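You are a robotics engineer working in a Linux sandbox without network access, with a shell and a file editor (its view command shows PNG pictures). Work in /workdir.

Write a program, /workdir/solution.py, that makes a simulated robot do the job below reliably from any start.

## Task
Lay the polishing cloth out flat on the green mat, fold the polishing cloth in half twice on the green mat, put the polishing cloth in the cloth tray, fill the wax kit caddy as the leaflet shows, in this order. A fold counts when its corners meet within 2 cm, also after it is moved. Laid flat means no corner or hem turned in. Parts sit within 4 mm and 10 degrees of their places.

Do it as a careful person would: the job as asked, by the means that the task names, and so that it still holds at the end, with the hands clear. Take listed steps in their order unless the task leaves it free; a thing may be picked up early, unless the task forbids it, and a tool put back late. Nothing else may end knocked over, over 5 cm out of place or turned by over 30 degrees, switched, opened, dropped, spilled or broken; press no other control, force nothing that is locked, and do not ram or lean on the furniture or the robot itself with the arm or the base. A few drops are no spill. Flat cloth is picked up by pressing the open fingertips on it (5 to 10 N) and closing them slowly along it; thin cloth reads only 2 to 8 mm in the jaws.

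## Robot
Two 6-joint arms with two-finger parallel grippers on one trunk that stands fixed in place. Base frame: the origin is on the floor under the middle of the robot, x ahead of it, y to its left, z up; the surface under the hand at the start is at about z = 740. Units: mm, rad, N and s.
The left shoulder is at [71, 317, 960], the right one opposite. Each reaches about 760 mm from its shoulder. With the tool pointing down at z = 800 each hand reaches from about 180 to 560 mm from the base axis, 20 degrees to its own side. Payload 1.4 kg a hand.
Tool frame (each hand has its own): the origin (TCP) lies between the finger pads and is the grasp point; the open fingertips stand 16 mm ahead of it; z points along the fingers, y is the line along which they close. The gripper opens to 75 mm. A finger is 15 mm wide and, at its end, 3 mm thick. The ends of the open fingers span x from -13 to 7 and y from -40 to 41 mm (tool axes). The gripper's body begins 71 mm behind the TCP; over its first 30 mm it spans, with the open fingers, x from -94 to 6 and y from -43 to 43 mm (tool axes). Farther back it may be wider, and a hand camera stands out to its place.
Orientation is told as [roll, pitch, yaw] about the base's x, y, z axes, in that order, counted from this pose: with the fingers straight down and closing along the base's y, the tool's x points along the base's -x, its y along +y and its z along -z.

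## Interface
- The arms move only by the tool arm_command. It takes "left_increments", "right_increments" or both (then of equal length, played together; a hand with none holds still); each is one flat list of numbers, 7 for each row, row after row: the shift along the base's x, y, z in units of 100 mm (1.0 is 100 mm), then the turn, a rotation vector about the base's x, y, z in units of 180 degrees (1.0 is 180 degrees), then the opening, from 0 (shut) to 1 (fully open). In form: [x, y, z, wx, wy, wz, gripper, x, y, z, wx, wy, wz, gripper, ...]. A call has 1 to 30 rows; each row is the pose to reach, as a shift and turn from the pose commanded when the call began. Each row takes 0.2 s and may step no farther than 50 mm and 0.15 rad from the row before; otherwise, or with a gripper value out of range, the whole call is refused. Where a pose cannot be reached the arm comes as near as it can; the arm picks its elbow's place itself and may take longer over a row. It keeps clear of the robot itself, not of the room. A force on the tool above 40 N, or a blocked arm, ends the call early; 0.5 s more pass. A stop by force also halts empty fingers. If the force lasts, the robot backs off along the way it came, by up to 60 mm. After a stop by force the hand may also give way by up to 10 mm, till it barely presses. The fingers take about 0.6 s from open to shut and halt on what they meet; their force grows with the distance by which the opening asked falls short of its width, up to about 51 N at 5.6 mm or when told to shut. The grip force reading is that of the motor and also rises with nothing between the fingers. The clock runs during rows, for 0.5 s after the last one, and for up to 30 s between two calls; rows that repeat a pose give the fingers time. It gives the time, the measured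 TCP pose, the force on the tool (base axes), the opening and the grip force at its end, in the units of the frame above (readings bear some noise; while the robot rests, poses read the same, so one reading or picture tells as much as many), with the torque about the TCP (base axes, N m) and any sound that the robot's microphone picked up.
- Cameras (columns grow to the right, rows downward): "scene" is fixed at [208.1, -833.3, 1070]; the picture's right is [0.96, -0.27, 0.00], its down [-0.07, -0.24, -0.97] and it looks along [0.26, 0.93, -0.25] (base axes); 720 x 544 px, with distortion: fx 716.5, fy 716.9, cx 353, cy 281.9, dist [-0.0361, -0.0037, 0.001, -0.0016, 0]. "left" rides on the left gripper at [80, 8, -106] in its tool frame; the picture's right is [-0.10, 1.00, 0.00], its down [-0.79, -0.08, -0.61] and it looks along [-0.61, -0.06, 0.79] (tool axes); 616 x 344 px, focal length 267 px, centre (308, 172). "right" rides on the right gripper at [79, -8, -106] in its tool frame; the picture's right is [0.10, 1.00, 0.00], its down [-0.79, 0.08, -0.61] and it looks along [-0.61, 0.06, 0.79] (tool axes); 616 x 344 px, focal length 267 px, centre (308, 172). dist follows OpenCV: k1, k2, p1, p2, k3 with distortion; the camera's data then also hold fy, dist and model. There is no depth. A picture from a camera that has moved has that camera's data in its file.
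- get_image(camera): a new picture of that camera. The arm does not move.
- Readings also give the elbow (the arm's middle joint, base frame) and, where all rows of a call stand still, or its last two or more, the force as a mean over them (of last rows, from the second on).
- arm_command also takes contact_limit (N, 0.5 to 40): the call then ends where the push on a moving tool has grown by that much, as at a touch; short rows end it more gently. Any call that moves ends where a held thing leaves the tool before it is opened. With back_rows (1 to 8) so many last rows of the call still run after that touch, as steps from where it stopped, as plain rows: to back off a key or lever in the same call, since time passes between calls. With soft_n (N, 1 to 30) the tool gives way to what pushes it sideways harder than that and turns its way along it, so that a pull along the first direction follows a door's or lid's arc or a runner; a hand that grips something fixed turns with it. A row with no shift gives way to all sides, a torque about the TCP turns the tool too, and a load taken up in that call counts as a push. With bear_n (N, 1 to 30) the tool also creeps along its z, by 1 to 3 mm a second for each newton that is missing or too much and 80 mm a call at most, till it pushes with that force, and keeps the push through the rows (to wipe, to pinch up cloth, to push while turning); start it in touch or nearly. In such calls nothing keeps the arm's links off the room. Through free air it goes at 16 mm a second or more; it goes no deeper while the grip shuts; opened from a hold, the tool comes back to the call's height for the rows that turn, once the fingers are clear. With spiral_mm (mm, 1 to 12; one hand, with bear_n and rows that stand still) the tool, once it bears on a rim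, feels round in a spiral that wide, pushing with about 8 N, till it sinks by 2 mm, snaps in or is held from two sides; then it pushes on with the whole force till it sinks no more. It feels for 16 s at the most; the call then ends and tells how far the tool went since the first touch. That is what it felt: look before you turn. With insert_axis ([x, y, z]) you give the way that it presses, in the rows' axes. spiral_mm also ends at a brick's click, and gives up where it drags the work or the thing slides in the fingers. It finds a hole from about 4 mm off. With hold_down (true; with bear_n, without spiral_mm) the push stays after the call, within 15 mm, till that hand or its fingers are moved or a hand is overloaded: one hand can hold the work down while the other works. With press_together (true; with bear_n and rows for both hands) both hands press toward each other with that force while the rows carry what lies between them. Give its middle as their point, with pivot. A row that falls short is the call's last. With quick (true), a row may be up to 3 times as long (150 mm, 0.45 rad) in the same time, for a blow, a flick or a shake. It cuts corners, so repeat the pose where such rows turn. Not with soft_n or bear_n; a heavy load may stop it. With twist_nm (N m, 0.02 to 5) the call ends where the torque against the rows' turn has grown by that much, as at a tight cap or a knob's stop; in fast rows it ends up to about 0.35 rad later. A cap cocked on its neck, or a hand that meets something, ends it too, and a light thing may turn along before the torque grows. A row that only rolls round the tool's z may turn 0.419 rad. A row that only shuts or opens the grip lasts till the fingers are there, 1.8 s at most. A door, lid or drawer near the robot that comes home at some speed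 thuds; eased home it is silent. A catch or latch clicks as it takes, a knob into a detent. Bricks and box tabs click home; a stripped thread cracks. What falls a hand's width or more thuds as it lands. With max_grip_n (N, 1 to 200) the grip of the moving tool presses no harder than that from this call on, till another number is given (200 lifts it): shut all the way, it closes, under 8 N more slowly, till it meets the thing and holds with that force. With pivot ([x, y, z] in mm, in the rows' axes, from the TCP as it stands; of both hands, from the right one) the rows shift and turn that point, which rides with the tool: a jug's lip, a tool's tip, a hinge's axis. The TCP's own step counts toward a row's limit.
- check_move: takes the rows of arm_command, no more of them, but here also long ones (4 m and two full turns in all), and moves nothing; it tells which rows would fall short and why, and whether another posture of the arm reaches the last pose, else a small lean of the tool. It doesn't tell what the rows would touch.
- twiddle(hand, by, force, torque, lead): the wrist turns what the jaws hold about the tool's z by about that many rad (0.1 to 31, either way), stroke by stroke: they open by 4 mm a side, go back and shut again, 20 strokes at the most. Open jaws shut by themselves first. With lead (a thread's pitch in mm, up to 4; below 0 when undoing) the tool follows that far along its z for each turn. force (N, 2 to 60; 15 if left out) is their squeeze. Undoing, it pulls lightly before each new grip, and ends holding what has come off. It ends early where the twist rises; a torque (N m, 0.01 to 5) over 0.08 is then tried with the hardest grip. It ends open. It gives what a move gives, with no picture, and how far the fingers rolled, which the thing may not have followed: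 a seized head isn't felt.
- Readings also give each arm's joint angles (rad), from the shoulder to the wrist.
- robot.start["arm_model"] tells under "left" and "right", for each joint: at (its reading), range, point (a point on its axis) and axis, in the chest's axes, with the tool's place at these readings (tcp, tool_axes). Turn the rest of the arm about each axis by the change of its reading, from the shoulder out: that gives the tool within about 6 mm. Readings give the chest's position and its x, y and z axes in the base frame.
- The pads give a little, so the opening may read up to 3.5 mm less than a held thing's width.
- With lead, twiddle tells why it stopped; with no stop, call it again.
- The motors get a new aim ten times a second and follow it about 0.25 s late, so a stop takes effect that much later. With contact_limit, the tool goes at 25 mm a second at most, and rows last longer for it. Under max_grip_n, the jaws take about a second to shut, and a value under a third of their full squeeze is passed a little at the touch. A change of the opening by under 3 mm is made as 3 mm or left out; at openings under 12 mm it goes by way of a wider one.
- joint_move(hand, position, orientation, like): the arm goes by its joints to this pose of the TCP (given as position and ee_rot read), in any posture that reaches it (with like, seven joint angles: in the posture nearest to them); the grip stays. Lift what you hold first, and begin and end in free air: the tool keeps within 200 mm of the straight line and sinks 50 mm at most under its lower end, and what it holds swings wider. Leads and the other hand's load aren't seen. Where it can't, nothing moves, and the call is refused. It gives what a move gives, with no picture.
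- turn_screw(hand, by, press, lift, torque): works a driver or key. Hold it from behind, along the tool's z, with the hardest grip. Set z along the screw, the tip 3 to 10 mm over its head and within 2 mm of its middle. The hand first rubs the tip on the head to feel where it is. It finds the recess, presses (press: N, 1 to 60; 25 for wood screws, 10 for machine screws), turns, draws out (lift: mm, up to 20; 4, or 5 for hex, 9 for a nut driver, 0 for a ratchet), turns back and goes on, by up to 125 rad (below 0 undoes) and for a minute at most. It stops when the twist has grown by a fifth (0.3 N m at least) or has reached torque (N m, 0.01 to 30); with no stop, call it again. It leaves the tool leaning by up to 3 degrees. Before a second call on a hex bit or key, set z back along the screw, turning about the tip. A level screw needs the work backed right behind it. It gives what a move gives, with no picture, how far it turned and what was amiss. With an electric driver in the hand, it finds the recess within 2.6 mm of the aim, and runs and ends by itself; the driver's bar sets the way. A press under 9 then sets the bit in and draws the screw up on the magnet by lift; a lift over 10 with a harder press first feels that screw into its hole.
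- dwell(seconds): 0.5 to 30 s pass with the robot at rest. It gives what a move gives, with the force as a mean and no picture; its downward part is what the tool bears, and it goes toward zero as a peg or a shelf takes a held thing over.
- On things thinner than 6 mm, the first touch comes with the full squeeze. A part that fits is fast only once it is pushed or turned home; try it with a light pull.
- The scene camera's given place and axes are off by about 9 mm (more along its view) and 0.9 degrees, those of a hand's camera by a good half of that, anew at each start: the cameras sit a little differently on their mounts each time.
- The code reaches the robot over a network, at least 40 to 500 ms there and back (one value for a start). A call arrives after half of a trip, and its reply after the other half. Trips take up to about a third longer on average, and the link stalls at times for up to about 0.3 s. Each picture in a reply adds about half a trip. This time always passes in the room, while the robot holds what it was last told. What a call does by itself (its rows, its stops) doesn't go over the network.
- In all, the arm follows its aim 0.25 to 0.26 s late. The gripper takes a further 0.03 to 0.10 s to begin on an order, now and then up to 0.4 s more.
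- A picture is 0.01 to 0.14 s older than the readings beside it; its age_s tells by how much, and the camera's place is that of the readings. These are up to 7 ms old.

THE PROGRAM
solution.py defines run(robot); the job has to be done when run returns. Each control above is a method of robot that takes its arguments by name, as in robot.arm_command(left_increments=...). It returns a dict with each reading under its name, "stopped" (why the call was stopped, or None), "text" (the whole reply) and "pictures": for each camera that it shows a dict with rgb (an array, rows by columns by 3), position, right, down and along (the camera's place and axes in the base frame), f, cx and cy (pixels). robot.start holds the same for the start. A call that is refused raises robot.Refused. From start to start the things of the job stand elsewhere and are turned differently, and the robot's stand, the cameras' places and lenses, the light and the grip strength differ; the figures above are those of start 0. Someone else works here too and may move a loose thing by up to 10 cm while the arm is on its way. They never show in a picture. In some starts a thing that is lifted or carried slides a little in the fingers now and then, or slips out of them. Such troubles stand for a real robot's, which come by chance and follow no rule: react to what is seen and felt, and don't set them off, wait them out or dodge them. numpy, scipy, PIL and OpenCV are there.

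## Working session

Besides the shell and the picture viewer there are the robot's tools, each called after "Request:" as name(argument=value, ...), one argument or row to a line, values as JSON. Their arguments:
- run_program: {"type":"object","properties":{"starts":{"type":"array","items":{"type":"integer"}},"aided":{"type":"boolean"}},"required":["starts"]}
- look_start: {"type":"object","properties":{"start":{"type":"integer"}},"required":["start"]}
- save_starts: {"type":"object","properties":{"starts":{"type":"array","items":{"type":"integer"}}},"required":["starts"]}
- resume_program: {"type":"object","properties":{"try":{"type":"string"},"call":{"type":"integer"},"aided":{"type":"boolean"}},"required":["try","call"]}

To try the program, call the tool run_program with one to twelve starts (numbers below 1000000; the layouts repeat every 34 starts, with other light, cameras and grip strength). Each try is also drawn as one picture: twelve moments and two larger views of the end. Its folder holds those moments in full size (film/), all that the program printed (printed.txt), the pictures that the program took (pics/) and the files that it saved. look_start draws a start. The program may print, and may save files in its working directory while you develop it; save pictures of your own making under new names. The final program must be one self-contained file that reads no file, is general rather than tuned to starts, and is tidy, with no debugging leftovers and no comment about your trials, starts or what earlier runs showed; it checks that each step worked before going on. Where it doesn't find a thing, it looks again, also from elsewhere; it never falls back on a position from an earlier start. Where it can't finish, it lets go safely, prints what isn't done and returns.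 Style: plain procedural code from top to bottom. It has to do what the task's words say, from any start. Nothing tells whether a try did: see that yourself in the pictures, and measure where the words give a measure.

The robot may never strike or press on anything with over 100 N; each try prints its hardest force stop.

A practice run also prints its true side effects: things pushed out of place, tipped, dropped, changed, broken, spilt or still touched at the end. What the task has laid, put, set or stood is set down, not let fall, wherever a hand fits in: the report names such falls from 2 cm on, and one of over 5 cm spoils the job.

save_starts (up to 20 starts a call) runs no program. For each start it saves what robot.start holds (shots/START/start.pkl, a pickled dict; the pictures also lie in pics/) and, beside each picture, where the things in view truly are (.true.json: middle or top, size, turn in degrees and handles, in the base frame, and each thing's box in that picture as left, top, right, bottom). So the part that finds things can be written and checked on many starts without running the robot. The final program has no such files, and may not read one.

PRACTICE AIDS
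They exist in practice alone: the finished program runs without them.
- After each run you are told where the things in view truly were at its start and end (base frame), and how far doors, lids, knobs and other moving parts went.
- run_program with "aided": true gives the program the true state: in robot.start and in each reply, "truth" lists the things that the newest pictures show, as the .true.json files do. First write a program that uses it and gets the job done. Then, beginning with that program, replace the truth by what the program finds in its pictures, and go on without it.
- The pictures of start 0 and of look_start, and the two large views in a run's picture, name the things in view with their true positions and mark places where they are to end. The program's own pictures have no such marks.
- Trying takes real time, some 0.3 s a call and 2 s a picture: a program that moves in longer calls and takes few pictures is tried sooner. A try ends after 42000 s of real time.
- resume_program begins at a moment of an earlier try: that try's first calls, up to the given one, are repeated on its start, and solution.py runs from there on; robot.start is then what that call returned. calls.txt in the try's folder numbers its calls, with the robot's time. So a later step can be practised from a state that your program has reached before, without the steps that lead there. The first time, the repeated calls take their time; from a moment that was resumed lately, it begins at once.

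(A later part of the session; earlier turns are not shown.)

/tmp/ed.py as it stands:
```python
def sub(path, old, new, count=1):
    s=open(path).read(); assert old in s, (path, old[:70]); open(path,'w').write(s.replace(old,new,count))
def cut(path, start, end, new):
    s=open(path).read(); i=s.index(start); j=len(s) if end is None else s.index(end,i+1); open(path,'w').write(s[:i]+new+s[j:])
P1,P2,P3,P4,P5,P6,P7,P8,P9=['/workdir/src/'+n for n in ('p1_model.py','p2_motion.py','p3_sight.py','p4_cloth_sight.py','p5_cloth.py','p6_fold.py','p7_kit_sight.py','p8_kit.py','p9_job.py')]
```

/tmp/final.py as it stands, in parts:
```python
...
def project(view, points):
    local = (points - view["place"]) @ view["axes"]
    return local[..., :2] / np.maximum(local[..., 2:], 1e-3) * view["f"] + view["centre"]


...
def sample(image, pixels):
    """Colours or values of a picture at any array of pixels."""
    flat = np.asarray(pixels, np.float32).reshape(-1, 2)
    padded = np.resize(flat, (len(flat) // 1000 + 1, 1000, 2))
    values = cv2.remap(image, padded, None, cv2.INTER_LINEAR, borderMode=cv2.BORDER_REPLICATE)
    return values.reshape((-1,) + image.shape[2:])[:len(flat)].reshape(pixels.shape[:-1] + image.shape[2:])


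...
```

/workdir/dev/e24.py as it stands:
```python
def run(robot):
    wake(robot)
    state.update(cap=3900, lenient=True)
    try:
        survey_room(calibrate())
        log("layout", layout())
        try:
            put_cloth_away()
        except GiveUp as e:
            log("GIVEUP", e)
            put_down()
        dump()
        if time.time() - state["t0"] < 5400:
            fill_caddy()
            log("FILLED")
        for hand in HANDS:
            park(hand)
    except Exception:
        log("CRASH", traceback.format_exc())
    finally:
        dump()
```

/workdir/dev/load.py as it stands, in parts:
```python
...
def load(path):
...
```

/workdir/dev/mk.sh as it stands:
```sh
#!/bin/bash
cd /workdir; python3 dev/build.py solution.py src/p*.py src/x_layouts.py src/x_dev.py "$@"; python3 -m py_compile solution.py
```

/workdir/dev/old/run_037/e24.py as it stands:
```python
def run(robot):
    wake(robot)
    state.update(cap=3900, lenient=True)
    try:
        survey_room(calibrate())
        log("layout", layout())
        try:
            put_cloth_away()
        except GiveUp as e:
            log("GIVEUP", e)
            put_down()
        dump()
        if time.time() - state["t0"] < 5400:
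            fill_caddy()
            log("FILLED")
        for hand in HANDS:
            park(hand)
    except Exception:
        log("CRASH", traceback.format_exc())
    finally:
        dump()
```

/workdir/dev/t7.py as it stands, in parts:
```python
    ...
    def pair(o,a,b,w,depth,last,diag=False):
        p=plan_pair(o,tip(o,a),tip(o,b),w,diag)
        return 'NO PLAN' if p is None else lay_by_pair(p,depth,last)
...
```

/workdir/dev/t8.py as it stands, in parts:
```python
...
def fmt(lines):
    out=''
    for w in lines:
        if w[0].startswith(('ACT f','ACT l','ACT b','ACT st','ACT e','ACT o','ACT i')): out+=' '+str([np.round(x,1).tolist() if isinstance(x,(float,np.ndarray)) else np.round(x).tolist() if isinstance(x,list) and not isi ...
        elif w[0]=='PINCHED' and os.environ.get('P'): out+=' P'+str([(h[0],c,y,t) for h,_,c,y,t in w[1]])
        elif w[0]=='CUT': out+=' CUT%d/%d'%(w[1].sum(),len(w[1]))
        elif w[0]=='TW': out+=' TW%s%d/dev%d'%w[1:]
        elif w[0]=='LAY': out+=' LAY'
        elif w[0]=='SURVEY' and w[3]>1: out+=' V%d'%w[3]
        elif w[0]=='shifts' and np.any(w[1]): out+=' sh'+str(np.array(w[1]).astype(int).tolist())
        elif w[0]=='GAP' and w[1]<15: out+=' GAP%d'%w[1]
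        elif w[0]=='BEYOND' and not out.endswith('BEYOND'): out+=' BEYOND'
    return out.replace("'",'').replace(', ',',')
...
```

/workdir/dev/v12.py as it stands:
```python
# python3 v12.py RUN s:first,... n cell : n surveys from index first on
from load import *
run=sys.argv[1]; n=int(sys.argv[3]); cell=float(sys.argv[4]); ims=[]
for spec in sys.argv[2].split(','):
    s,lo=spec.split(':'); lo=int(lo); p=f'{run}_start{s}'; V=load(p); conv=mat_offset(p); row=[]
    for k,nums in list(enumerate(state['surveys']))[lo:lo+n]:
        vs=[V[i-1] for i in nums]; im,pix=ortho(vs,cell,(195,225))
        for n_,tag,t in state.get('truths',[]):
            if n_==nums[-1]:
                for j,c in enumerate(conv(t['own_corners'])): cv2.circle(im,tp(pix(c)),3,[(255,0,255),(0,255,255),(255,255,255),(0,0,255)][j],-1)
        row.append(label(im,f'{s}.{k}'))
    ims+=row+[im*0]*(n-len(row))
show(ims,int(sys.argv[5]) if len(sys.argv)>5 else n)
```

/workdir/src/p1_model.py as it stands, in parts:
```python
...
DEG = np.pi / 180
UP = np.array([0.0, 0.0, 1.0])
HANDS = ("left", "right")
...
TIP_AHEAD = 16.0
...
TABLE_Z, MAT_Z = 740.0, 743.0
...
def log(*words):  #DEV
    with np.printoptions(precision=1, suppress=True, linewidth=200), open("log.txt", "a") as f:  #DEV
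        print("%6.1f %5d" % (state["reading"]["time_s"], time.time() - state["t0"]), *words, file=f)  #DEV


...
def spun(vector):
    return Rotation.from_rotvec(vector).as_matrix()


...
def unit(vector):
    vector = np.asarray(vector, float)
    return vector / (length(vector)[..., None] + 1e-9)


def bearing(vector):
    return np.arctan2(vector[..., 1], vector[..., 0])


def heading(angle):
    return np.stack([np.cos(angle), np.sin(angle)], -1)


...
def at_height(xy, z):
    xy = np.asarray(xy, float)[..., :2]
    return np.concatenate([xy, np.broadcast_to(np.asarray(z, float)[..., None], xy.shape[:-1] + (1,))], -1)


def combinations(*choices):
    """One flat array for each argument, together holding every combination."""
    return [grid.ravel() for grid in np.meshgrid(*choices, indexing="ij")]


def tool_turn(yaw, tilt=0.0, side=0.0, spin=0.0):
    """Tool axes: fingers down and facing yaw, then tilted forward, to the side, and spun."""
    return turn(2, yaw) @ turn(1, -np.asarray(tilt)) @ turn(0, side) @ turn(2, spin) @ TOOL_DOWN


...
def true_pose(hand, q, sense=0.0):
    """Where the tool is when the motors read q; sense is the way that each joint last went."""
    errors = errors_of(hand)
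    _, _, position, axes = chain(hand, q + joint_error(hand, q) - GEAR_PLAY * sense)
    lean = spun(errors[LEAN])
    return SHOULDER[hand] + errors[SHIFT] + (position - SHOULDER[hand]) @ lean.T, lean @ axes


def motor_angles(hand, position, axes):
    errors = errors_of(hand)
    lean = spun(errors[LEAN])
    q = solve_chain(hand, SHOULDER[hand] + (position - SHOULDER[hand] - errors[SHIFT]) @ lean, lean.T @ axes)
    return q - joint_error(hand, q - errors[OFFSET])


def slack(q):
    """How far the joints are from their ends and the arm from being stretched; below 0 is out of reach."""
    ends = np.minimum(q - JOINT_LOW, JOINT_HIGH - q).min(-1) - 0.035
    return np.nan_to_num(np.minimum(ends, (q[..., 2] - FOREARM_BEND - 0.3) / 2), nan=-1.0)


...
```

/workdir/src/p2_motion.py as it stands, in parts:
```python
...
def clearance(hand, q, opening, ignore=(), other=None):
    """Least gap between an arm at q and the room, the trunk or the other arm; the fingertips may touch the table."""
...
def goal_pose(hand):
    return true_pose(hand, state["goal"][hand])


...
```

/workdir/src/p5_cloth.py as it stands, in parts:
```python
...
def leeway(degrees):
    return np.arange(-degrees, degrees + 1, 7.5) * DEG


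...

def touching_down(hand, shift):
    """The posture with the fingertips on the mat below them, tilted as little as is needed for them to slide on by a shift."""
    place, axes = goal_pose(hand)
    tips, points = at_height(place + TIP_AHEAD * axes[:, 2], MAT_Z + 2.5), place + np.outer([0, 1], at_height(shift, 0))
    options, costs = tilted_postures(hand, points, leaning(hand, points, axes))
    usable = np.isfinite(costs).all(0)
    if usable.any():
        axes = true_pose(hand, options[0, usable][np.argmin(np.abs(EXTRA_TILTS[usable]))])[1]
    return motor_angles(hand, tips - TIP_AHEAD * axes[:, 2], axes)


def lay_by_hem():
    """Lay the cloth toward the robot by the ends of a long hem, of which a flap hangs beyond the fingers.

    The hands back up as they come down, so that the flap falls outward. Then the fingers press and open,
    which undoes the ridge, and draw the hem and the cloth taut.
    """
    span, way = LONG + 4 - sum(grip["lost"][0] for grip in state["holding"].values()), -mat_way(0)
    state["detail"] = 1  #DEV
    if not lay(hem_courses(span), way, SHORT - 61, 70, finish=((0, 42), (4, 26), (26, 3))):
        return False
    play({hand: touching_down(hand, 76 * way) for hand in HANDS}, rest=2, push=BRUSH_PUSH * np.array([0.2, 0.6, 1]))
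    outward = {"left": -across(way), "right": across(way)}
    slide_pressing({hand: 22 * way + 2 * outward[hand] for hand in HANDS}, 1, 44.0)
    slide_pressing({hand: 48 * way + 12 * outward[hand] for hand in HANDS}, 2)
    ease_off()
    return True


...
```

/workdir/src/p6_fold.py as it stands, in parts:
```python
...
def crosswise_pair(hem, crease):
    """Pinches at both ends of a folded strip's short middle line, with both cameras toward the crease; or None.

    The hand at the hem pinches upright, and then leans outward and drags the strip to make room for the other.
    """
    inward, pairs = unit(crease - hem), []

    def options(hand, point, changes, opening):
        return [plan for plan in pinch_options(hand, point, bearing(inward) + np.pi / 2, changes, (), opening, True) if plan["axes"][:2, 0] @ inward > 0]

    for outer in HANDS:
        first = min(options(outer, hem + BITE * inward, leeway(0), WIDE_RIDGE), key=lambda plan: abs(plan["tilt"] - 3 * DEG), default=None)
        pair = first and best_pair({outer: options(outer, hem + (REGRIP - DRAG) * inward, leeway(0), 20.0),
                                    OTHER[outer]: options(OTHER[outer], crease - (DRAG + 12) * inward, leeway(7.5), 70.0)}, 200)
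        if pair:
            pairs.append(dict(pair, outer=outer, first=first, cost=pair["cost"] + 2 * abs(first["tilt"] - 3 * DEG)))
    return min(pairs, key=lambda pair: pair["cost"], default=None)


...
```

View /workdir/view/m.png

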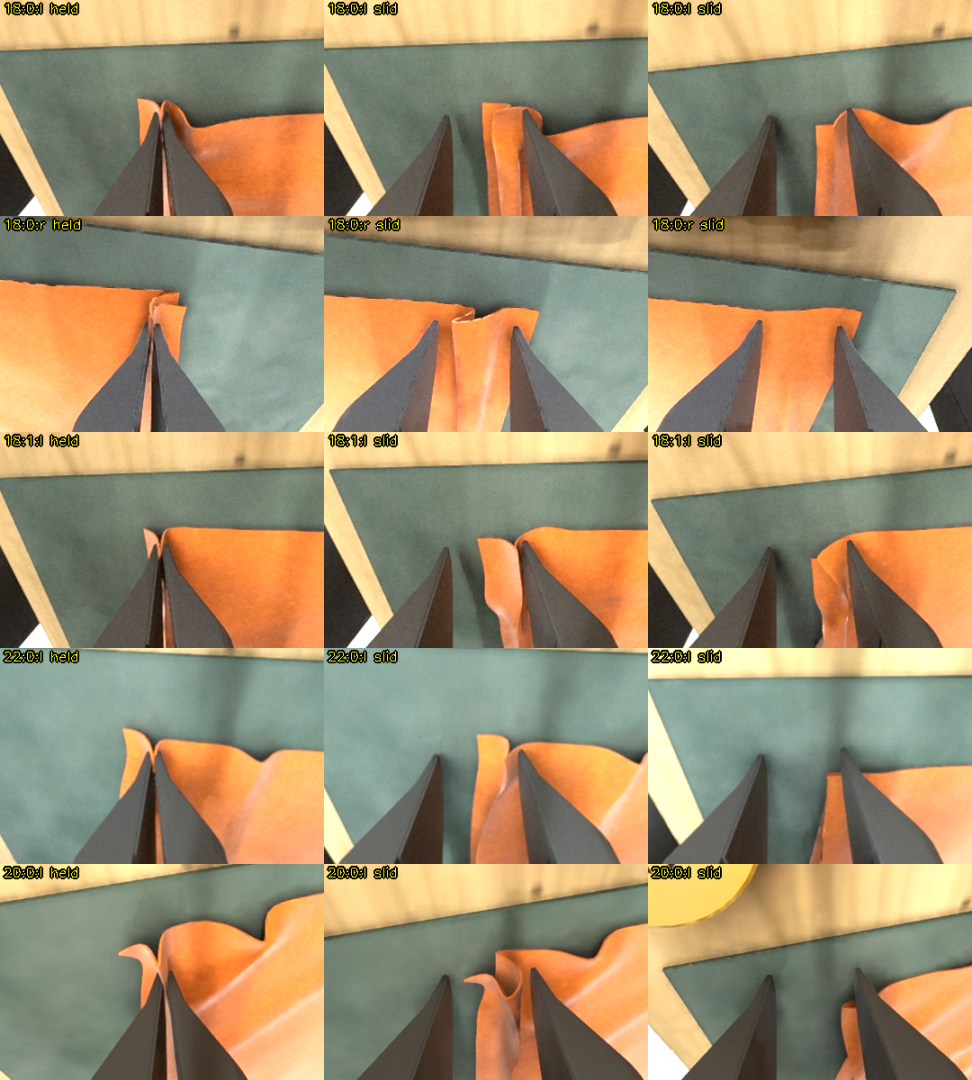

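```bash
cd /workdir/dev; cat > t47.py <<'EOF'
from load import *
for s in sys.argv[2:]:
    A=load(f'{sys.argv[1]}_start{s}')
    for hand in HANDS:
        V=[v for v in A if v['hand']==hand]; tags=[v.get('tag') for v in V]
        for k,i in enumerate([i for i in range(len(V)-2) if tags[i:i+3]==['held','slid','slid']]):
            out=[]
            for v in V[i:i+3]:
                p,R=true_pose(hand,v['q'],v['sense']); y=R[:,1]*np.sign(-R[0,1]); tip=p+16*R[:,2]
                # is the outer finger on cloth? colour just beyond / beside its tip
                P=at_height((tip+y*(v['opening']/2+1.5))[:2]+np.outer(np.arange(-4,5,2),y[:2])+unit(R[:2,0])*11,MAT_Z+2)
                c=sample(v['soft'],np.clip(project(v,P),-9,9999)); on=(c[:,0]>1.3*c[:,1]).mean()
                out.append('lean %5.1f x %4d on %.1f'%(-np.arcsin(y[2])/DEG,tip[0],on))
            print(s,k,hand[0],' | '.join(out))
EOF
python3 t47.py 037 22 20 18 15 32 11 28 26 19 2 6; cat /tmp/t8.out | cut -c1-900
```

```text
22 0 l lean  -0.4 x  398 on 0.2 | lean  -1.1 x  374 on 0.0 | lean   3.5 x  340 on 0.0
22 1 l lean   1.8 x  411 on 0.2 | lean   2.4 x  392 on 0.8 | lean   3.2 x  340 on 1.0
22 0 r lean   2.6 x  403 on 1.0 | lean   3.9 x  393 on 0.6 | lean   5.2 x  339 on 1.0
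22 1 r lean   4.3 x  405 on 1.0 | lean   5.0 x  394 on 1.0 | lean   5.1 x  336 on 0.0
20 0 l lean   8.7 x  449 on 0.8 | lean  10.3 x  437 on 0.0 | lean  10.2 x  379 on 0.0
20 1 l lean   8.1 x  443 on 0.0 | lean   9.4 x  432 on 1.0 | lean  10.2 x  377 on 0.0
20 0 r lean   1.3 x  446 on 0.0 | lean   2.4 x  430 on 0.0 | lean   3.2 x  375 on 0.0
20 1 r lean  -0.7 x  433 on 0.6 | lean  -1.4 x  411 on 0.0 | lean   3.8 x  381 on 0.0
18 0 l lean -12.6 x  324 on 0.0 | lean -11.2 x  308 on 0.0 | lean  -3.2 x  290 on 0.0
18 1 l lean -13.1 x  322 on 0.0 | lean -13.2 x  301 on 0.0 | lean  -3.9 x  285 on 0.0
18 0 r lean   2.3 x  343 on 1.0 | lean   2.4 x  323 on 1.0 | lean   4.2 x  276 on 1.0
18 1 r lean   1.2 x  337 on 1.0 | lean   1.4 x  317 on 1.0 | lean   0.5 x  256 on 0.0
15 0 l lean  30.2 x  323 on 1.0 | lean  16.7 x  323 on 1.0 | lean  18.1 x  288 on 1.0
15 0 r lean   0.5 x  317 on 0.6 | lean   1.7 x  301 on 0.8 | lean   3.2 x  261 on 0.0
32 0 l lean   2.0 x  341 on 1.0 | lean   1.2 x  319 on 1.0 | lean   2.2 x  266 on 1.0
32 0 r lean   1.5 x  337 on 0.0 | lean   2.5 x  320 on 0.0 | lean   3.8 x  269 on 0.0
11 0 l lean   0.9 x  355 on 0.2 | lean   4.4 x  349 on 0.8 | lean   3.8 x  288 on 0.0
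11 0 r lean   1.6 x  352 on 1.0 | lean   2.5 x  339 on 1.0 | lean   3.8 x  285 on 0.2
28 0 l lean   1.2 x  382 on 1.0 | lean   1.2 x  365 on 0.0 | lean   2.8 x  314 on 0.0
28 0 r lean   1.7 x  384 on 1.0 | lean   3.0 x  368 on 1.0 | lean   4.2 x  318 on 1.0
26 0 l lean   2.8 x  400 on 0.8 | lean   2.5 x  381 on 0.0 | lean   2.9 x  322 on 0.0
26 0 r lean   0.6 x  391 on 1.0 | lean   0.2 x  369 on 0.6 | lean   3.6 x  330 on 0.0
19 0 l lean   0.1 x  395 on 0.0 | lean   4.8 x  396 on 0.4 | lean   4.7 x  338 on 0.0
19 0 r lean   0.0 x  394 on 0.6 | lean   2.1 x  386 on 1.0 | lean   3.1 x  331 on 0.0
2 0 l lean   1.9 x  312 on 1.0 | lean   3.1 x  297 on 1.0 | lean   4.9 x  255 on 1.0
2 0 r lean   1.3 x  311 on 1.0 | lean   1.9 x  294 on 0.0 | lean   2.1 x  238 on 0.0
6 0 l lean  -0.6 x  317 on 1.0 | lean  -0.9 x  296 on 0.0 | lean   2.7 x  257 on 0.0
6 1 l lean   2.0 x  333 on 1.0 | lean   2.8 x  314 on 0.4 | lean   4.4 x  264 on 1.0
6 0 r lean   1.8 x  329 on 1.0 | lean   3.8 x  318 on 0.0 | lean   5.2 x  267 on 0.0
6 1 r lean  -0.2 x  319 on 0.0 | lean   0.2 x  299 on 0.0 | lean   4.0 x  261 on 0.0
11 [390. 100.] ['plan 7s'] sim 465 cpu 33  V2 [ACT open] LAY sh[0,0,0,0,0,0,980] V2 LAY sh[0,0,0,0,0,0,-30] V2 LAY V2 LAY V3 [ACT brush,[[93.0,159.0],[93.0,-159.0]],,[(-30,0),(119,0)]] V3 [ACT brush,[[-53.0,159.0],[-53.0,-159.0]],,[(-75,0),(-60,-8)]] V3 [ACT strip,1.4] [ACT fold,0.4,[-9.8,-26.9],-140.0] TWr41/dev32 V2 [ACT fold2,left,1.0,[(l,0,40,-32),(r,0,40,36),(f,0,40,4)]] [ACT lay2,0.7,[25.1,-60.1],-45.0] V2 [ACT even,16.0,50.0,0.6,-56.3] [ACT iron,[-35.2,106.0],(-14,0)] V2 [ACT stow,31,-101.6] V2 [ACT fetch,right] V2
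15 [340. 100.] ['plan 32s'] sim 460 cpu 101  V2 [ACT open] LAY V2 LAY V2 LAY LAY CUT3/7 CUT0/7 V2 [ACT brush,[[126.0,159.0],[126.0,-159.0]],,[(-90,0),(119,0)]] V3 [ACT brush,[[166.0,159.0],[166.0,-159.0]],,[(-90,0),(119,0)]] V3 [ACT strip,2.4] [ACT fold,0.9,[24.8,-26.9],140.0] TWr30/dev35 V3 [ACT fold2,right,1.1,[(l,0,320,40),(r,0,320,-28),(f,0,320,4)]] [ACT lay2,2.5,[48.0,-82.1],-105.0] TWr9/dev84 V2 [ACT even,0.0,50.0,0.7,5.3] V2 [ACT iron,[161.7,53.0],(-14,0)] V2 [ACT stow,22,-99.5] V2 [ACT fetch,right] V2
2 [340. 150.] ['plan 35s'] sim 452 cpu 85  V2 [ACT open] LAY V2 LAY sh[20,10,0,0,20,0,0] BEYOND V2 LAY V2 LAY V2 [ACT brush,[[126.0,159.0],[126.0,-159.0]],,[(-90,0),(149,-12)]] V3 [ACT brush,[[166.0,159.0],[166.0,-159.0]],,[(-75,0),(135,-12)]] V3 [ACT strip,2.4] [ACT fold,0.7,[15.0,0.0],-128.0] TWr49/dev37 TWl44/dev30 V2 [ACT fold2,left,1.0,[(l,0,52,-32),(r,0,52,36),(f,0,52,4)]] [ACT lay2,1.0,[60.1,-130.1],-45.0] V2 [ACT even,16.0,50.0,0.4,-65.7] [ACT iron,[-0.2,36.0],(-14,0)] [ACT stow,28,-111.2] V2 [ACT fetch,right] V2
18 [390.   0.] ['plan 9s'] sim 431 cpu 47  V2 [ACT open] LAY V2 LAY sh[0,0,0,0,0,980,980] BEYOND V2 LAY V2 LAY V3 [ACT brush,[[93.0,159.0],[93.0,-159.0]],,[(-60,0),(30,0)]] V2 [ACT brush,[[-53.0,159.0],[-53.0,-159.0]],,[(-75,-8),(-75,0)]] V2 [ACT strip,1.4] [ACT fold,0.5,[-9.8,-26.9],-140.0] V2 [ACT fold2,left,1.0,[(l,0,40,-28),(r,0,40,40),(f,0,40,4)]] [ACT lay2,0.7,[42.5,-73.6],-60.0] TWl18/dev27 V2 [ACT even,8.0,50.0,0.5,-44.9] [ACT iron,[27.3,102.4],(-30,0)] [ACT stow,31,-105.3] V2 [ACT fetch,right] TWr28/dev32 V2
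13 [390. 150.] ['plan 8s'] sim 426 cpu 46  V2 [ACT open] LAY V2 LAY sh[20,10,0,0,0,0,0] V2 LAY V2 LAY V2 [ACT brush,[[93.0,159.0],[93.0,-159.0]],,[(-30,0),(149,0)]] V3 [ACT brush,[[-53.0,159.0],[-53.0,-159.0]],,[(-75,-12),(-60,-8)]] V3 [ACT strip,1.4] [ACT fold,0.6,[-9.8,-26.9],-140.0] TWr42/dev39 V2 [ACT fold2,left,1.0,[(l,0,40,-32),(r,0,40,36),(f,0,40,4)]] [ACT lay2,0.8,[25.1,-95.1],-45.0] GAP12 V2 [ACT even,16.0,50.0,0.6,-56.7] V2 [ACT iron,[-35.1,71.0],(-14,0)] V2 [ACT stow,31,-101.9] V2 [ACT fetch,right] TWr37/dev29 V2
9 [440.   0.] ['plan 12s'] sim 429 cpu 64  V2 [ACT open] LAY V2 LAY V2 V2 LAY LAY V3 [ACT brush,[[81.0,159.0],[81.0,-159.0]],,[(0,12),(105,0)]] V2 [ACT brush,[[-65.0,159.0],[-65.0,-159.0]],,[(-45,0),(60,0)]] V2 [ACT strip,1.4] [ACT fold,0.5,[0.0,0.0],-116.0] TWr47/dev49 V2 [ACT fold2,left,1.1,[(l,0,64,-32),(r,0,64,36),(f,0,64,4)]] [ACT lay2,1.3,[7.5,-73.6],-60.0] TWl22/dev34 V2 [ACT even,8.0,50.0,0.3,-37.5] [ACT iron,[-7.7,102.4],(-30,0)] [ACT stow,22,-97.8] V2 [ACT fetch,right] TWr26/dev28 V2
10 [440.  50.] ['plan 9s'] sim 452 cpu 49  V2 [ACT open] LAY sh[0,0,0,0,0,0,1010] V2 LAY V2 LAY LAY V3 [ACT brush,[[81.0,159.0],[81.0,-159.0]],,[(0,8),(135,0)]] V2 [ACT brush,[[-65.0,159.0],[-65.0,-159.0]],,[(-45,0),(60,0)]] V2 [ACT strip,1.3] [ACT fold,0.7,[0.0,0.0],-128.0] TWr40/dev44 V2 [ACT fold2,left,1.0,[(l,0,51,-28),(r,0,51,40),(f,0,51,4)]] [ACT lay2,1.0,[25.1,-60.1],-45.0] V2 [ACT even,24.0,50.0,0.6,-56.9] [ACT iron,[-35.1,106.1],(-14,0)] [ACT stow,34,-101.8] V2 [ACT fetch,right] V2
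3 [440. 150.] ['plan 6s'] sim 418 cpu 44  [ACT open] LAY sh[0,0,0,0,0,-10,-60] BEYOND V2 LAY V2 LAY LAY V2 [ACT brush,[[81.0,159.0],[81.0,-159.0]],,[(0,8),(149,-16)]] V2 [ACT brush,[[-65.0,159.0],[-65.0,-159.0]],,[(-45,0),(60,0)]] V2 [ACT strip,1.3] [ACT fold,0.6,[0.0,-43.1],-128.0] TWr51/dev57 V2 [ACT fold2,left,1.0,[(l,0,51,-32),(r,0,51,36),(f,0,51,4)]] [ACT lay2,1.2,[25.1,-95.1],-45.0] GAP14 V2 [ACT even,28.0,50.0,0.7,-57.0] V2 [ACT iron,[-35.2,71.0],(-14,0)] V2 [ACT stow,25,-101.6] V2 [ACT fetch,right] TWr36/dev37 V2
22 [440. 250.] [('far', np.True_), 'plan 14s'] sim 426 cpu 57  V2 [ACT open] LAY LAY sh[10,0,0,0,0,0,1010] LAY LAY V2 V2 [ACT brush,[[-65.0,159.0],[-65.0,-159.0]],,[(-14,0),(-45,0)]] V2 [ACT strip,2.6] [ACT fold,0.7,[-51.7,-18.3],-154.0] TWr32/dev62 V2 [ACT fold2,left,1.9,[(l,0,25,-20),(r,7,33,40),(f,0,25,4)]] [ACT lay2,2.2,[25.1,-60.1],-45.0] V2 [ACT even,36.0,50.0,0.4,-56.6] [ACT iron,[-35.1,106.0],(14,0)] [ACT stow,25,-100.8] V2 [ACT fetch,right] BEYOND TWr28/dev47 V2
20 [ 490. -100.] ['plan 12s'] sim 416 cpu 55  V2 [ACT open] LAY V2 LAY V2 V2 LAY GAP14 V2 LAY V2 [ACT brush,[[81.0,159.0],[81.0,-159.0]],,[(-14,28),(119,-8)]] V3 [ACT brush,[[-65.0,159.0],[-65.0,-159.0]],,[(-30,0),(14,0)]] V3 [ACT strip,2.3] [ACT fold,0.7,[-15.0,66.7],116.0] TWl56/dev74 V2 [ACT fold2,right,1.3,[(l,0,295,32),(r,0,295,-32),(f,0,295,4)]] [ACT lay2,2.7,[-73.6,-42.5],-150.0] TWr5/dev57 V2 [ACT even,0.0,50.0,-1.0,80.4] [ACT iron,[102.4,-27.4],None] [ACT stow,31,-68.6] TWr61/dev47 V2 [ACT fetch,right] V2
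```

```bash
cd /workdir; for s in 2 19 20 11; do echo "== $s"; grep -E "SURVEY|ACT take|LAY|TRACES|DONE open|TAIL|ACT open|PINCHED" runs/037_start$s/log.txt | awk '{ if ($3=="SURVEY") printf "S%s ", $4; else if ($3=="DONE") print $5; else if ($3=="PINCHED") printf "P%s ", $5; else if ($3=="ACT") printf "%s:%s ", $4, $5; else printf "%s ", $3 }' | head -4 | cut -c1-330; done
```

```text
== 2
S0 open:False take:left P4.0, LAY S1 TAIL take:left P2.3, LAY S2 TAIL take:right P0.0, S3 take:right P2.3, LAY False
S4 open:True P2.0, LAY S5 take:left P2.6, S6 False
S7 open:False take:left P3.3, LAY S8 TAIL take:left P0.0, S9 take:left P2.3, LAY S10 TAIL take:right P2.3, LAY False
S11 open:False take:left P2.6, LAY S12 TAIL take:left P2.6, LAY S13 TAIL take:right P2.3, LAY S14 TRACES take:left P2.6, S15 take:right P2.6, LAY S16 take:left P2.3, LAY True
== 19
S0 open:False take:left P2.6, LAY S1 TAIL take:left P2.2, LAY S2 TAIL take:right P0.0, S3 take:right P0.0, S4 take:right P2.6, LAY S5 take:left P2.6, S6 False
S7 open:False take:left P2.0, LAY S8 TAIL take:left P1.8, LAY S9 TAIL take:left P2.6, LAY S10 TAIL take:left P3.1, LAY S11 TAIL False
S12 open:False take:left P3.5, LAY S13 TAIL take:left P2.4, LAY S14 TAIL take:right P2.6, LAY S15 TRACES take:left P2.4, S16 take:right P2.6, LAY S17 take:left P2.2, LAY True
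S18 S19 S20 P2.6, S21 P2.4, P11.7, P5.1, S22 P0.0, S23 
== 20
S0 open:False take:right P2.5, LAY S1 TAIL take:right P2.5, LAY S2 TAIL take:left P2.3, LAY S3 take:left P2.3, S4 False
S5 open:False take:right P2.5, LAY S6 TAIL take:right P3.2, LAY S7 TAIL take:left P3.9, LAY S8 TRACES take:right P0.0, S9 take:right P2.1, S10 take:left P2.3, LAY S11 take:right P2.5, LAY True
S12 S13 open:False take:right P2.3, LAY S14 TAIL take:left P2.5, LAY S15 TRACES take:left P2.3, S16 take:right P2.5, LAY S17 take:left P2.3, LAY True
S18 S19 S20 P2.5, S21 P2.3, P4.6, P5.5, S22 P4.4, P4.6, S23 S24 
== 11
S0 open:False take:left P2.6, LAY S1 TAIL take:left P2.6, LAY S2 TAIL take:right P0.0, S3 take:right P2.3, LAY False
S4 open:True P3.0, LAY S5 take:right P2.6, S6 False
S7 open:False take:left P2.6, LAY S8 TAIL take:right P2.6, LAY S9 TRACES take:left P2.6, S10 take:right P2.6, LAY S11 take:left P2.6, LAY True
S12 S13 S14 P2.3, S15 P2.3, P5.6, P3.6, S16 P3.0, P4.0, S17 
```

```bash
cd /workdir; grep -E "TEXT|TRUTH held|DONE open" runs/037_start2/log.txt | head -12 | cut -c1-210; cd dev; python3 v12.py 037 19:4,20:2,19:7 3 1.35 6
```

```text
  98.8   398 TRUTH held [[71, 66, 1], [129, 231, 29], [84, 0, 1], [-67, -20, 1]] open 0.32 top 47.0 sides [177. 237. 152. 163.] diag [ 67. 320.] spread 319.7
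 142.5   664 TRUTH held [[43, -22, 1], [-67, -127, 5], [29, -36, 15], [118, 229, 0]] open 0.48 top 35.0 sides [152. 133. 280. 262.] diag [ 24. 401.] spread 401.2
 163.0   813   TEXT stopped in row 3 (right hand): the held thing left the tool; the commanded pose is now the measured one ['stopped in row 3 (right hand): the held thing left the tool; the commanded pose is n
 193.9  1047   TEXT stopped in row 19 (left hand): the arm was blocked (forearm on something outside); the commanded pose is now the measured one ['the left forearm leant on something, up to 11 N', 'stops so fa
 193.9  1049 TRUTH held [[-72, -9, 2], [190, -199, 27], [-38, -59, 1], [81, 226, 7]] open 0.51 top 28.0 sides [325. 269. 309. 280.] diag [ 60. 439.] spread 439.2
 206.7  1134 DONE open_up False
 251.3  1360 TRUTH held [[-77, -4, 1], [173, -188, 29], [-30, -57, 1], [86, 225, 11]] open 0.5 top 33.0 sides [312. 243. 305. 281.] diag [ 71. 422.] spread 422.4
 297.2  1668 DONE open_up False
 337.0  1901 TRUTH held [[-9, -47, 1], [131, 239, 17], [74, 68, 12], [-64, -125, 1]] open 0.35 top 58.0 sides [319. 180. 238.  95.] diag [142. 413.] spread 413.3
 373.9  2126   TEXT stopped in row 3 (left hand): the held thing left the tool; the commanded pose is now the measured one ['stops so far: 1', 'stopped in row 3 (left hand): the held thing left the tool; the co
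 407.3  2372 TRUTH held [[13, 10, 1], [-33, -168, 4], [25, -37, 2], [133, 243, 17]] open 0.51 top 30.0 sides [184. 143. 300. 263.] diag [ 49. 443.] spread 443.4
 434.0  2624   TEXT stopped in row 4 (right hand): the held thing left the tool; the commanded pose is now the measured one ['stops so far: 1', 'stopped in row 4 (right hand): the held thing left the tool; the 
```

View /workdir/view/m.png

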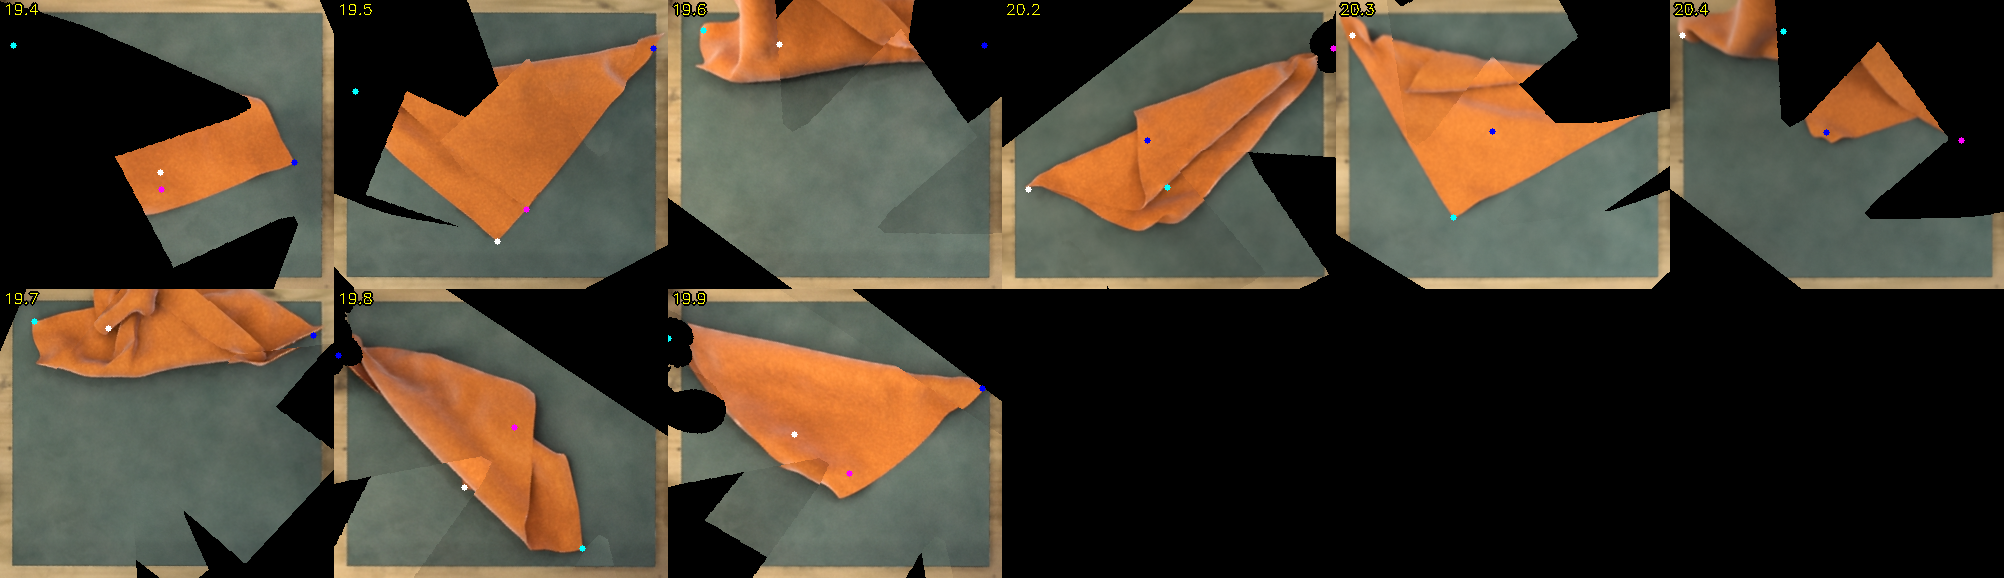

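```bash
cd /workdir; tail -5 /tmp/t8.out | cut -c1-800; cat > /tmp/e3.py <<'EOF'
exec(open('/tmp/ed.py').read())
cut(P5,'def touching_down(hand, shift):','def lay_by_hem','''def touching_down(hand, way, run):
    """The posture with the fingertips on the mat below them, turned as little as is needed for them to slide on along a way.

    The hand leans that way a little, so that the leading finger is the one that presses when the jaws open.
    """
    place, held = goal_pose(hand)
    tips = at_height(place + TIP_AHEAD * held[:, 2], MAT_Z + 2.5)
    change, tilt = combinations(leeway(30), np.arange(-36, 41, 4) * DEG)
    jaws = heading(bearing(way) + change)
    axes = spun(5 * DEG * np.cross(UP, at_height(jaws, 0))) @ tool_turn(bearing(jaws * np.sign(way @ held[:2, 1])) - np.pi / 2, tilt)
    q = np.array([motor_angles(hand, tips + at_height(share * run * way, 0) - TIP_AHEAD * axes[..., 2], axes) for share in (0, 0.3, 0.65, 1)])
    gaps = np.where(slack(q) > 0, clearance(hand, q, 10.0, ("arm",)), -99)
    cost = 3 * change ** 2 + Rotation.from_matrix(axes @ held.T).magnitude() ** 2 + np.clip(4 - gaps, 0, 12).T @ (0.3, 0.1, 0.03, 0.02)
    best = np.argmin(np.nan_to_num(cost + 99 * (gaps[0] == -99), nan=np.inf))
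    log("ACT down", hand, int(change[best] / DEG), int(tilt[best] / DEG), "turn", int(Rotation.from_matrix(axes[best] @ held.T).magnitude() / DEG), gaps[:, best].astype(int).tolist())  #DEV
    return q[0, best]


''')
sub(P5,'touching_down(hand, 76 * way)','touching_down(hand, way, 76)')
sub('/workdir/dev/t8.py',"        elif w[0]=='LAY'","        elif w[0]=='ACT down': out+=' D'+str(w[1:])\n        elif w[0]=='LAY'")
EOF
python3 /tmp/e3.py; dev/mk.sh dev/e24.py; cd dev; pgrep -f t8.py | wc -l; ONLY=open timeout 560 python3 t8.py 15 2 6 18 11 13 4 22 20 1 0 12 2>&1 | cut -c1-400
```

```text
22 [440. 250.] [('far', np.True_), 'plan 14s'] sim 426 cpu 57  V2 [ACT open] LAY LAY sh[10,0,0,0,0,0,1010] LAY LAY V2 V2 [ACT brush,[[-65.0,159.0],[-65.0,-159.0]],,[(-14,0),(-45,0)]] V2 [ACT strip,2.6] [ACT fold,0.7,[-51.7,-18.3],-154.0] TWr32/dev62 V2 [ACT fold2,left,1.9,[(l,0,25,-20),(r,7,33,40),(f,0,25,4)]] [ACT lay2,2.2,[25.1,-60.1],-45.0] V2 [ACT even,36.0,50.0,0.4,-56.6] [ACT iron,[-35.1,106.0],(14,0)] [ACT stow,25,-100.8] V2 [ACT fetch,right] BEYOND TWr28/dev47 V2
20 [ 490. -100.] ['plan 12s'] sim 416 cpu 55  V2 [ACT open] LAY V2 LAY V2 V2 LAY GAP14 V2 LAY V2 [ACT brush,[[81.0,159.0],[81.0,-159.0]],,[(-14,28),(119,-8)]] V3 [ACT brush,[[-65.0,159.0],[-65.0,-159.0]],,[(-30,0),(14,0)]] V3 [ACT strip,2.3] [ACT fold,0.7,[-15.0,66.7],116.0] TWl56/dev74 V2 [ACT fold2,right,1.3,[(l,0,295,32),(r,0,295,-32),(f,0,295,4)]] [ACT lay2,2.7,[-73.6,-42.5],-150.0] TWr5/dev57 V2 [ACT even,0.0,50.0,-1.0,80.4] [ACT iron,[102.4,-27.4],None] [ACT stow,31,-68.6] TWr61/dev47 V2 [ACT fetch,right] V2
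28 [ 440. -150.] ['plan 12s'] sim 446 cpu 72  V2 [ACT open] LAY V2 LAY BEYOND V2 V2 LAY V2 LAY V2 [ACT brush,[[81.0,159.0],[81.0,-159.0]],,[(-149,-28),(60,0)]] V2 [ACT brush,[[-65.0,159.0],[-65.0,-159.0]],,[(-45,0),(-45,0)]] V2 [ACT strip,1.8] [ACT fold,0.3,[-9.8,26.9],140.0] TWl43/dev52 V3 [ACT fold2,right,1.3,[(l,0,319,40),(r,0,319,-24),(f,0,319,4)]] [ACT lay2,2.5,[-60.1,-60.1],-135.0] TWr10/dev42 V2 [ACT even,0.0,50.0,-1.0,63.4] [ACT iron,[105.9,0.1],(-45,40)] [ACT stow,31,-70.6] TWr40/dev42 V2 [ACT fetch,right] V2
32 [ 390. -100.] ['plan 8s'] sim 437 cpu 79  V2 [ACT open] LAY V2 LAY sh[0,0,0,0,0,990,990] V2 V2 LAY V2 LAY V2 [ACT brush,[[93.0,159.0],[93.0,-159.0]],,[(-105,8),(14,0)]] V3 [ACT brush,[[-53.0,159.0],[-53.0,-159.0]],,[(-75,0),(-75,0)]] V2 [ACT strip,1.4] [ACT fold,0.4,[-9.8,26.9],140.0] TWl41/dev32 V2 [ACT fold2,right,1.0,[(l,0,320,36),(r,0,320,-32),(f,0,320,4)]] [ACT lay2,1.5,[-7.5,-38.6],-120.0] TWr4/dev57 V2 [ACT even,20.0,45.0,0.0,35.9] [ACT iron,[137.3,62.5],(-30,24)] [ACT stow,22,-82.7] V2 [ACT fetch,right] V2
5 [390. 100.] ['plan 9s'] sim 467 cpu 53  V2 [ACT open] LAY V2 LAY V2 LAY V2 LAY V3 [ACT brush,[[93.0,159.0],[93.0,-159.0]],,[(0,0),(119,0)]] V3 [ACT brush,[[-53.0,159.0],[-53.0,-159.0]],,[(-75,0),(-60,-8)]] V3 [ACT strip,1.4] [ACT fold,0.6,[-9.8,-26.9],-140.0] TWr41/dev32 V2 [ACT fold2,left,1.0,[(l,0,40,-32),(r,0,40,36),(f,0,40,4)]] [ACT lay2,0.7,[25.1,-60.1],-45.0] V2 [ACT even,16.0,50.0,0.6,-56.3] [ACT iron,[-35.2,106.0],(-14,0)] V2 [ACT stow,31,-101.6] V2 [ACT fetch,right] V2
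3
15 [340. 100.] [] sim 163 cpu 28  V2 [ACT open] LAY V2 LAY V2 LAY LAY D(left,0,-8,turn,37,[6,13,34,12]) D(right,0,0,turn,5,[57,57,40,12]) V3
2 [340. 150.] [] sim 162 cpu 27  V2 [ACT open] LAY V2 LAY sh[20,10,0,0,20,0,0] BEYOND V2 LAY V2 LAY D(left,0,0,turn,5,[36,51,47,20]) D(right,0,0,turn,5,[55,55,38,10]) V2
6 [340.   0.] [] sim 159 cpu 20  V2 [ACT open] LAY V2 LAY LAY V2 LAY D(left,0,0,turn,5,[56,58,46,19]) D(right,0,0,turn,5,[59,59,43,15]) V2
18 [390.   0.] [] sim 167 cpu 20  V2 [ACT open] LAY V2 LAY sh[0,0,0,0,0,980,980] BEYOND V2 LAY V2 LAY D(left,0,-8,turn,20,[20,29,48,41]) D(right,0,0,turn,5,[59,59,59,42]) V3
11 [390. 100.] [] sim 166 cpu 10  V2 [ACT open] LAY sh[0,0,0,0,0,0,980] V2 LAY sh[0,0,0,0,0,0,-30] V2 LAY V2 LAY D(left,0,0,turn,5,[59,59,59,45]) D(right,7,0,turn,15,[59,59,59,34]) V3
13 [390. 150.] [] sim 154 cpu 15  V2 [ACT open] LAY V2 LAY sh[20,10,0,0,0,0,0] V2 LAY V2 LAY D(left,0,-4,turn,20,[5,11,31,53]) D(right,0,0,turn,5,[55,55,55,36]) V2
4 [ 390. -100.] [] sim 171 cpu 16  V2 [ACT open] LAY V2 LAY V2 V2 LAY V2 LAY D(left,0,-4,turn,10,[29,47,56,43]) D(right,0,0,turn,5,[59,59,59,46]) V2
22 [440. 250.] [] sim 157 cpu 7  V2 [ACT open] LAY LAY sh[10,0,0,0,0,0,1010] LAY LAY D(left,0,0,turn,7,[20,24,39,52]) D(right,0,0,turn,3,[59,59,59,59]) V2
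20 [ 490. -100.] [] sim 168 cpu 9  V2 [ACT open] LAY V2 LAY V2 V2 LAY GAP14 V2 LAY D(left,0,4,turn,13,[5,26,49,54]) D(right,0,0,turn,5,[59,59,59,59]) V2
1 [ 490. -200.] [] sim 163 cpu 16  [ACT open] LAY V2 LAY V2 LAY V2 LAY D(left,0,0,turn,5,[54,54,54,59]) D(right,0,0,turn,5,[59,59,59,59]) V2
0 [440. 100.] [] sim 172 cpu 16  V2 [ACT open] LAY V2 LAY V2 LAY LAY D(left,0,0,turn,5,[26,16,16,18]) D(right,0,0,turn,5,[57,57,57,57]) V3
12 [ 440. -150.] [] sim 163 cpu 8  V2 [ACT open] LAY V2 LAY V2 V2 LAY V2 LAY D(left,0,-12,turn,18,[16,21,39,40]) D(right,0,0,turn,5,[59,59,59,59]) V2
```

```bash
cd /workdir; pkill -f t8.py; cat > /tmp/e4.py <<'EOF'
exec(open('/tmp/ed.py').read())
sub(P6,'cost=pair["cost"] + 2 * abs(first["tilt"] - 3 * DEG)))','cost=pair["cost"] + 2 * abs(first["tilt"] - 3 * DEG) + (outer == "right")))')
sub(P6,'''and then leans outward and drags the strip to make room for the other.
''','''and then leans outward and drags the strip to make room for the other.
    The left hand is preferred for that, as the wrists then have less to turn on the way to the tray.
''')
EOF
python3 /tmp/e4.py; dev/mk.sh dev/e24.py; cd dev; ONLY=fold1,fold2,stow timeout 570 python3 t8.py 1 12 33 8 20 14 16 15 2 26 2>&1 | cut -c1-460
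```

```text
1 [ 490. -200.] ['plan 16s'] sim 157 cpu 46  [ACT strip,4.6] [ACT fold,0.6,[-76.7,18.3],154.0] TWl29/dev62 V2 [ACT fold2,right,2.9,[(l,-7,326,40),(r,0,334,-20),(f,0,334,4)]] [ACT lay2,3.2,[-95.1,-60.1],-135.0] TWr22/dev42 V2 [ACT even,0.0,50.0,-1.0,69.5] [ACT iron,[70.9,0.1],None] [ACT stow,31,-64.5] TWr35/dev59 V2
12 [ 440. -150.] ['plan 7s'] sim 179 cpu 31  [ACT strip,1.7] [ACT fold,0.6,[0.0,66.7],-116.0] TWr36/dev34 V2 [ACT fold2,left,1.2,[(l,0,63,-32),(r,0,63,36),(f,0,63,4)]] [ACT lay2,2.5,[25.1,9.9],-45.0] TWl8/dev32 V2 [ACT even,28.0,50.0,0.1,-56.1] [ACT iron,[-35.1,176.1],(-30,0)] [ACT stow,34,-100.9] V2
33 [ 390. -100.] ['plan 9s'] sim 169 cpu 30  [ACT strip,1.5] [ACT fold,0.4,[0.0,0.0],-128.0] TWl25/dev25 V2 [ACT fold2,left,1.1,[(l,0,51,-32),(r,0,51,36),(f,0,51,4)]] [ACT lay2,0.8,[25.1,-25.1],-45.0] V2 [ACT even,20.0,50.0,0.3,-56.5] [ACT iron,[-35.2,141.1],(-45,0)] [ACT stow,31,-101.6] V2
8 [ 490. -100.] ['plan 10s'] sim 182 cpu 33  [ACT strip,2.5] [ACT fold,0.7,[-15.0,66.7],-116.0] TWr40/dev49 GAP12 V3 [ACT fold2,left,1.4,[(l,0,64,-24),(r,0,64,40),(f,0,64,4)]] [ACT lay2,1.7,[25.1,9.9],-45.0] TWl6/dev34 [ACT even,36.0,50.0,0.4,-56.4] [ACT iron,[-35.2,176.1],(-30,0)] [ACT stow,25,-100.8] V2
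20 [ 490. -100.] ['plan 10s'] sim 181 cpu 34  [ACT strip,2.5] [ACT fold,0.5,[-15.0,66.7],-116.0] TWr40/dev49 V3 [ACT fold2,left,1.4,[(l,0,63,-24),(r,0,63,40),(f,0,63,4)]] [ACT lay2,1.7,[25.1,9.9],-45.0] TWl9/dev34 [ACT even,36.0,50.0,0.4,-56.2] [ACT iron,[-35.2,176.1],(-30,0)] [ACT stow,25,-100.7] V2
14 [ 490. -100.] ['plan 17s'] sim 182 cpu 35  [ACT strip,3.0] [ACT fold,0.9,[-40.0,33.3],-116.0] TWr40/dev49 V2 [ACT fold2,left,1.2,[(l,0,64,-28),(r,0,64,40),(f,0,64,4)]] [ACT lay2,1.6,[25.1,9.9],-45.0] TWl11/dev37 [ACT even,36.0,50.0,0.4,-56.4] [ACT iron,[-35.1,176.1],(-30,0)] [ACT stow,25,-100.8] V2
16 [340. 100.] ['plan 30s'] sim 181 cpu 49  [ACT strip,2.4] [ACT fold,0.3,[24.8,-26.9],-140.0] V2 [ACT fold2,left,1.3,[(l,0,39,-28),(r,7,47,40),(f,0,39,4)]] [ACT lay2,0.9,[60.1,-60.1],-45.0] V2 [ACT even,16.0,50.0,0.6,-63.5] [ACT iron,[-0.2,106.0],(-14,0)] [ACT stow,28,-108.9] V2
15 [340. 100.] ['plan 32s'] sim 187 cpu 65  [ACT strip,2.4] [ACT fold,0.9,[15.0,0.0],-116.0] sh[0,0,0,0,0,0,1010] TWr56/dev39 TWl58/dev40 V2 [ACT fold2,left,1.0,[(l,0,63,-32),(r,0,63,36),(f,0,63,4)]] [ACT lay2,0.8,[60.1,-60.1],-45.0] V2 [ACT even,16.0,50.0,0.6,-63.9] V2 [ACT iron,[-0.2,106.0],(-14,0)] [ACT stow,28,-109.3] V2
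2 [340. 150.] ['plan 27s'] sim 184 cpu 55  [ACT strip,2.4] [ACT fold,0.7,[15.0,0.0],-128.0] TWr49/dev37 TWl44/dev30 V2 [ACT fold2,left,1.0,[(l,0,52,-32),(r,0,52,36),(f,0,52,4)]] [ACT lay2,1.0,[60.1,-130.1],-45.0] V2 [ACT even,16.0,50.0,0.4,-65.7] [ACT iron,[-0.2,36.0],(-14,0)] [ACT stow,28,-111.2] V2
26 [440. -50.] ['plan 9s'] sim 180 cpu 30  [ACT strip,1.4] [ACT fold,0.6,[0.0,-33.3],-116.0] TWr43/dev42 V2 [ACT fold2,left,1.2,[(l,0,64,-32),(r,0,64,36),(f,0,64,4)]] [ACT lay2,1.1,[25.1,-25.1],-45.0] V2 [ACT even,28.0,50.0,0.5,-56.5] [ACT iron,[-35.1,141.1],(-30,0)] [ACT stow,25,-101.3] V2
```

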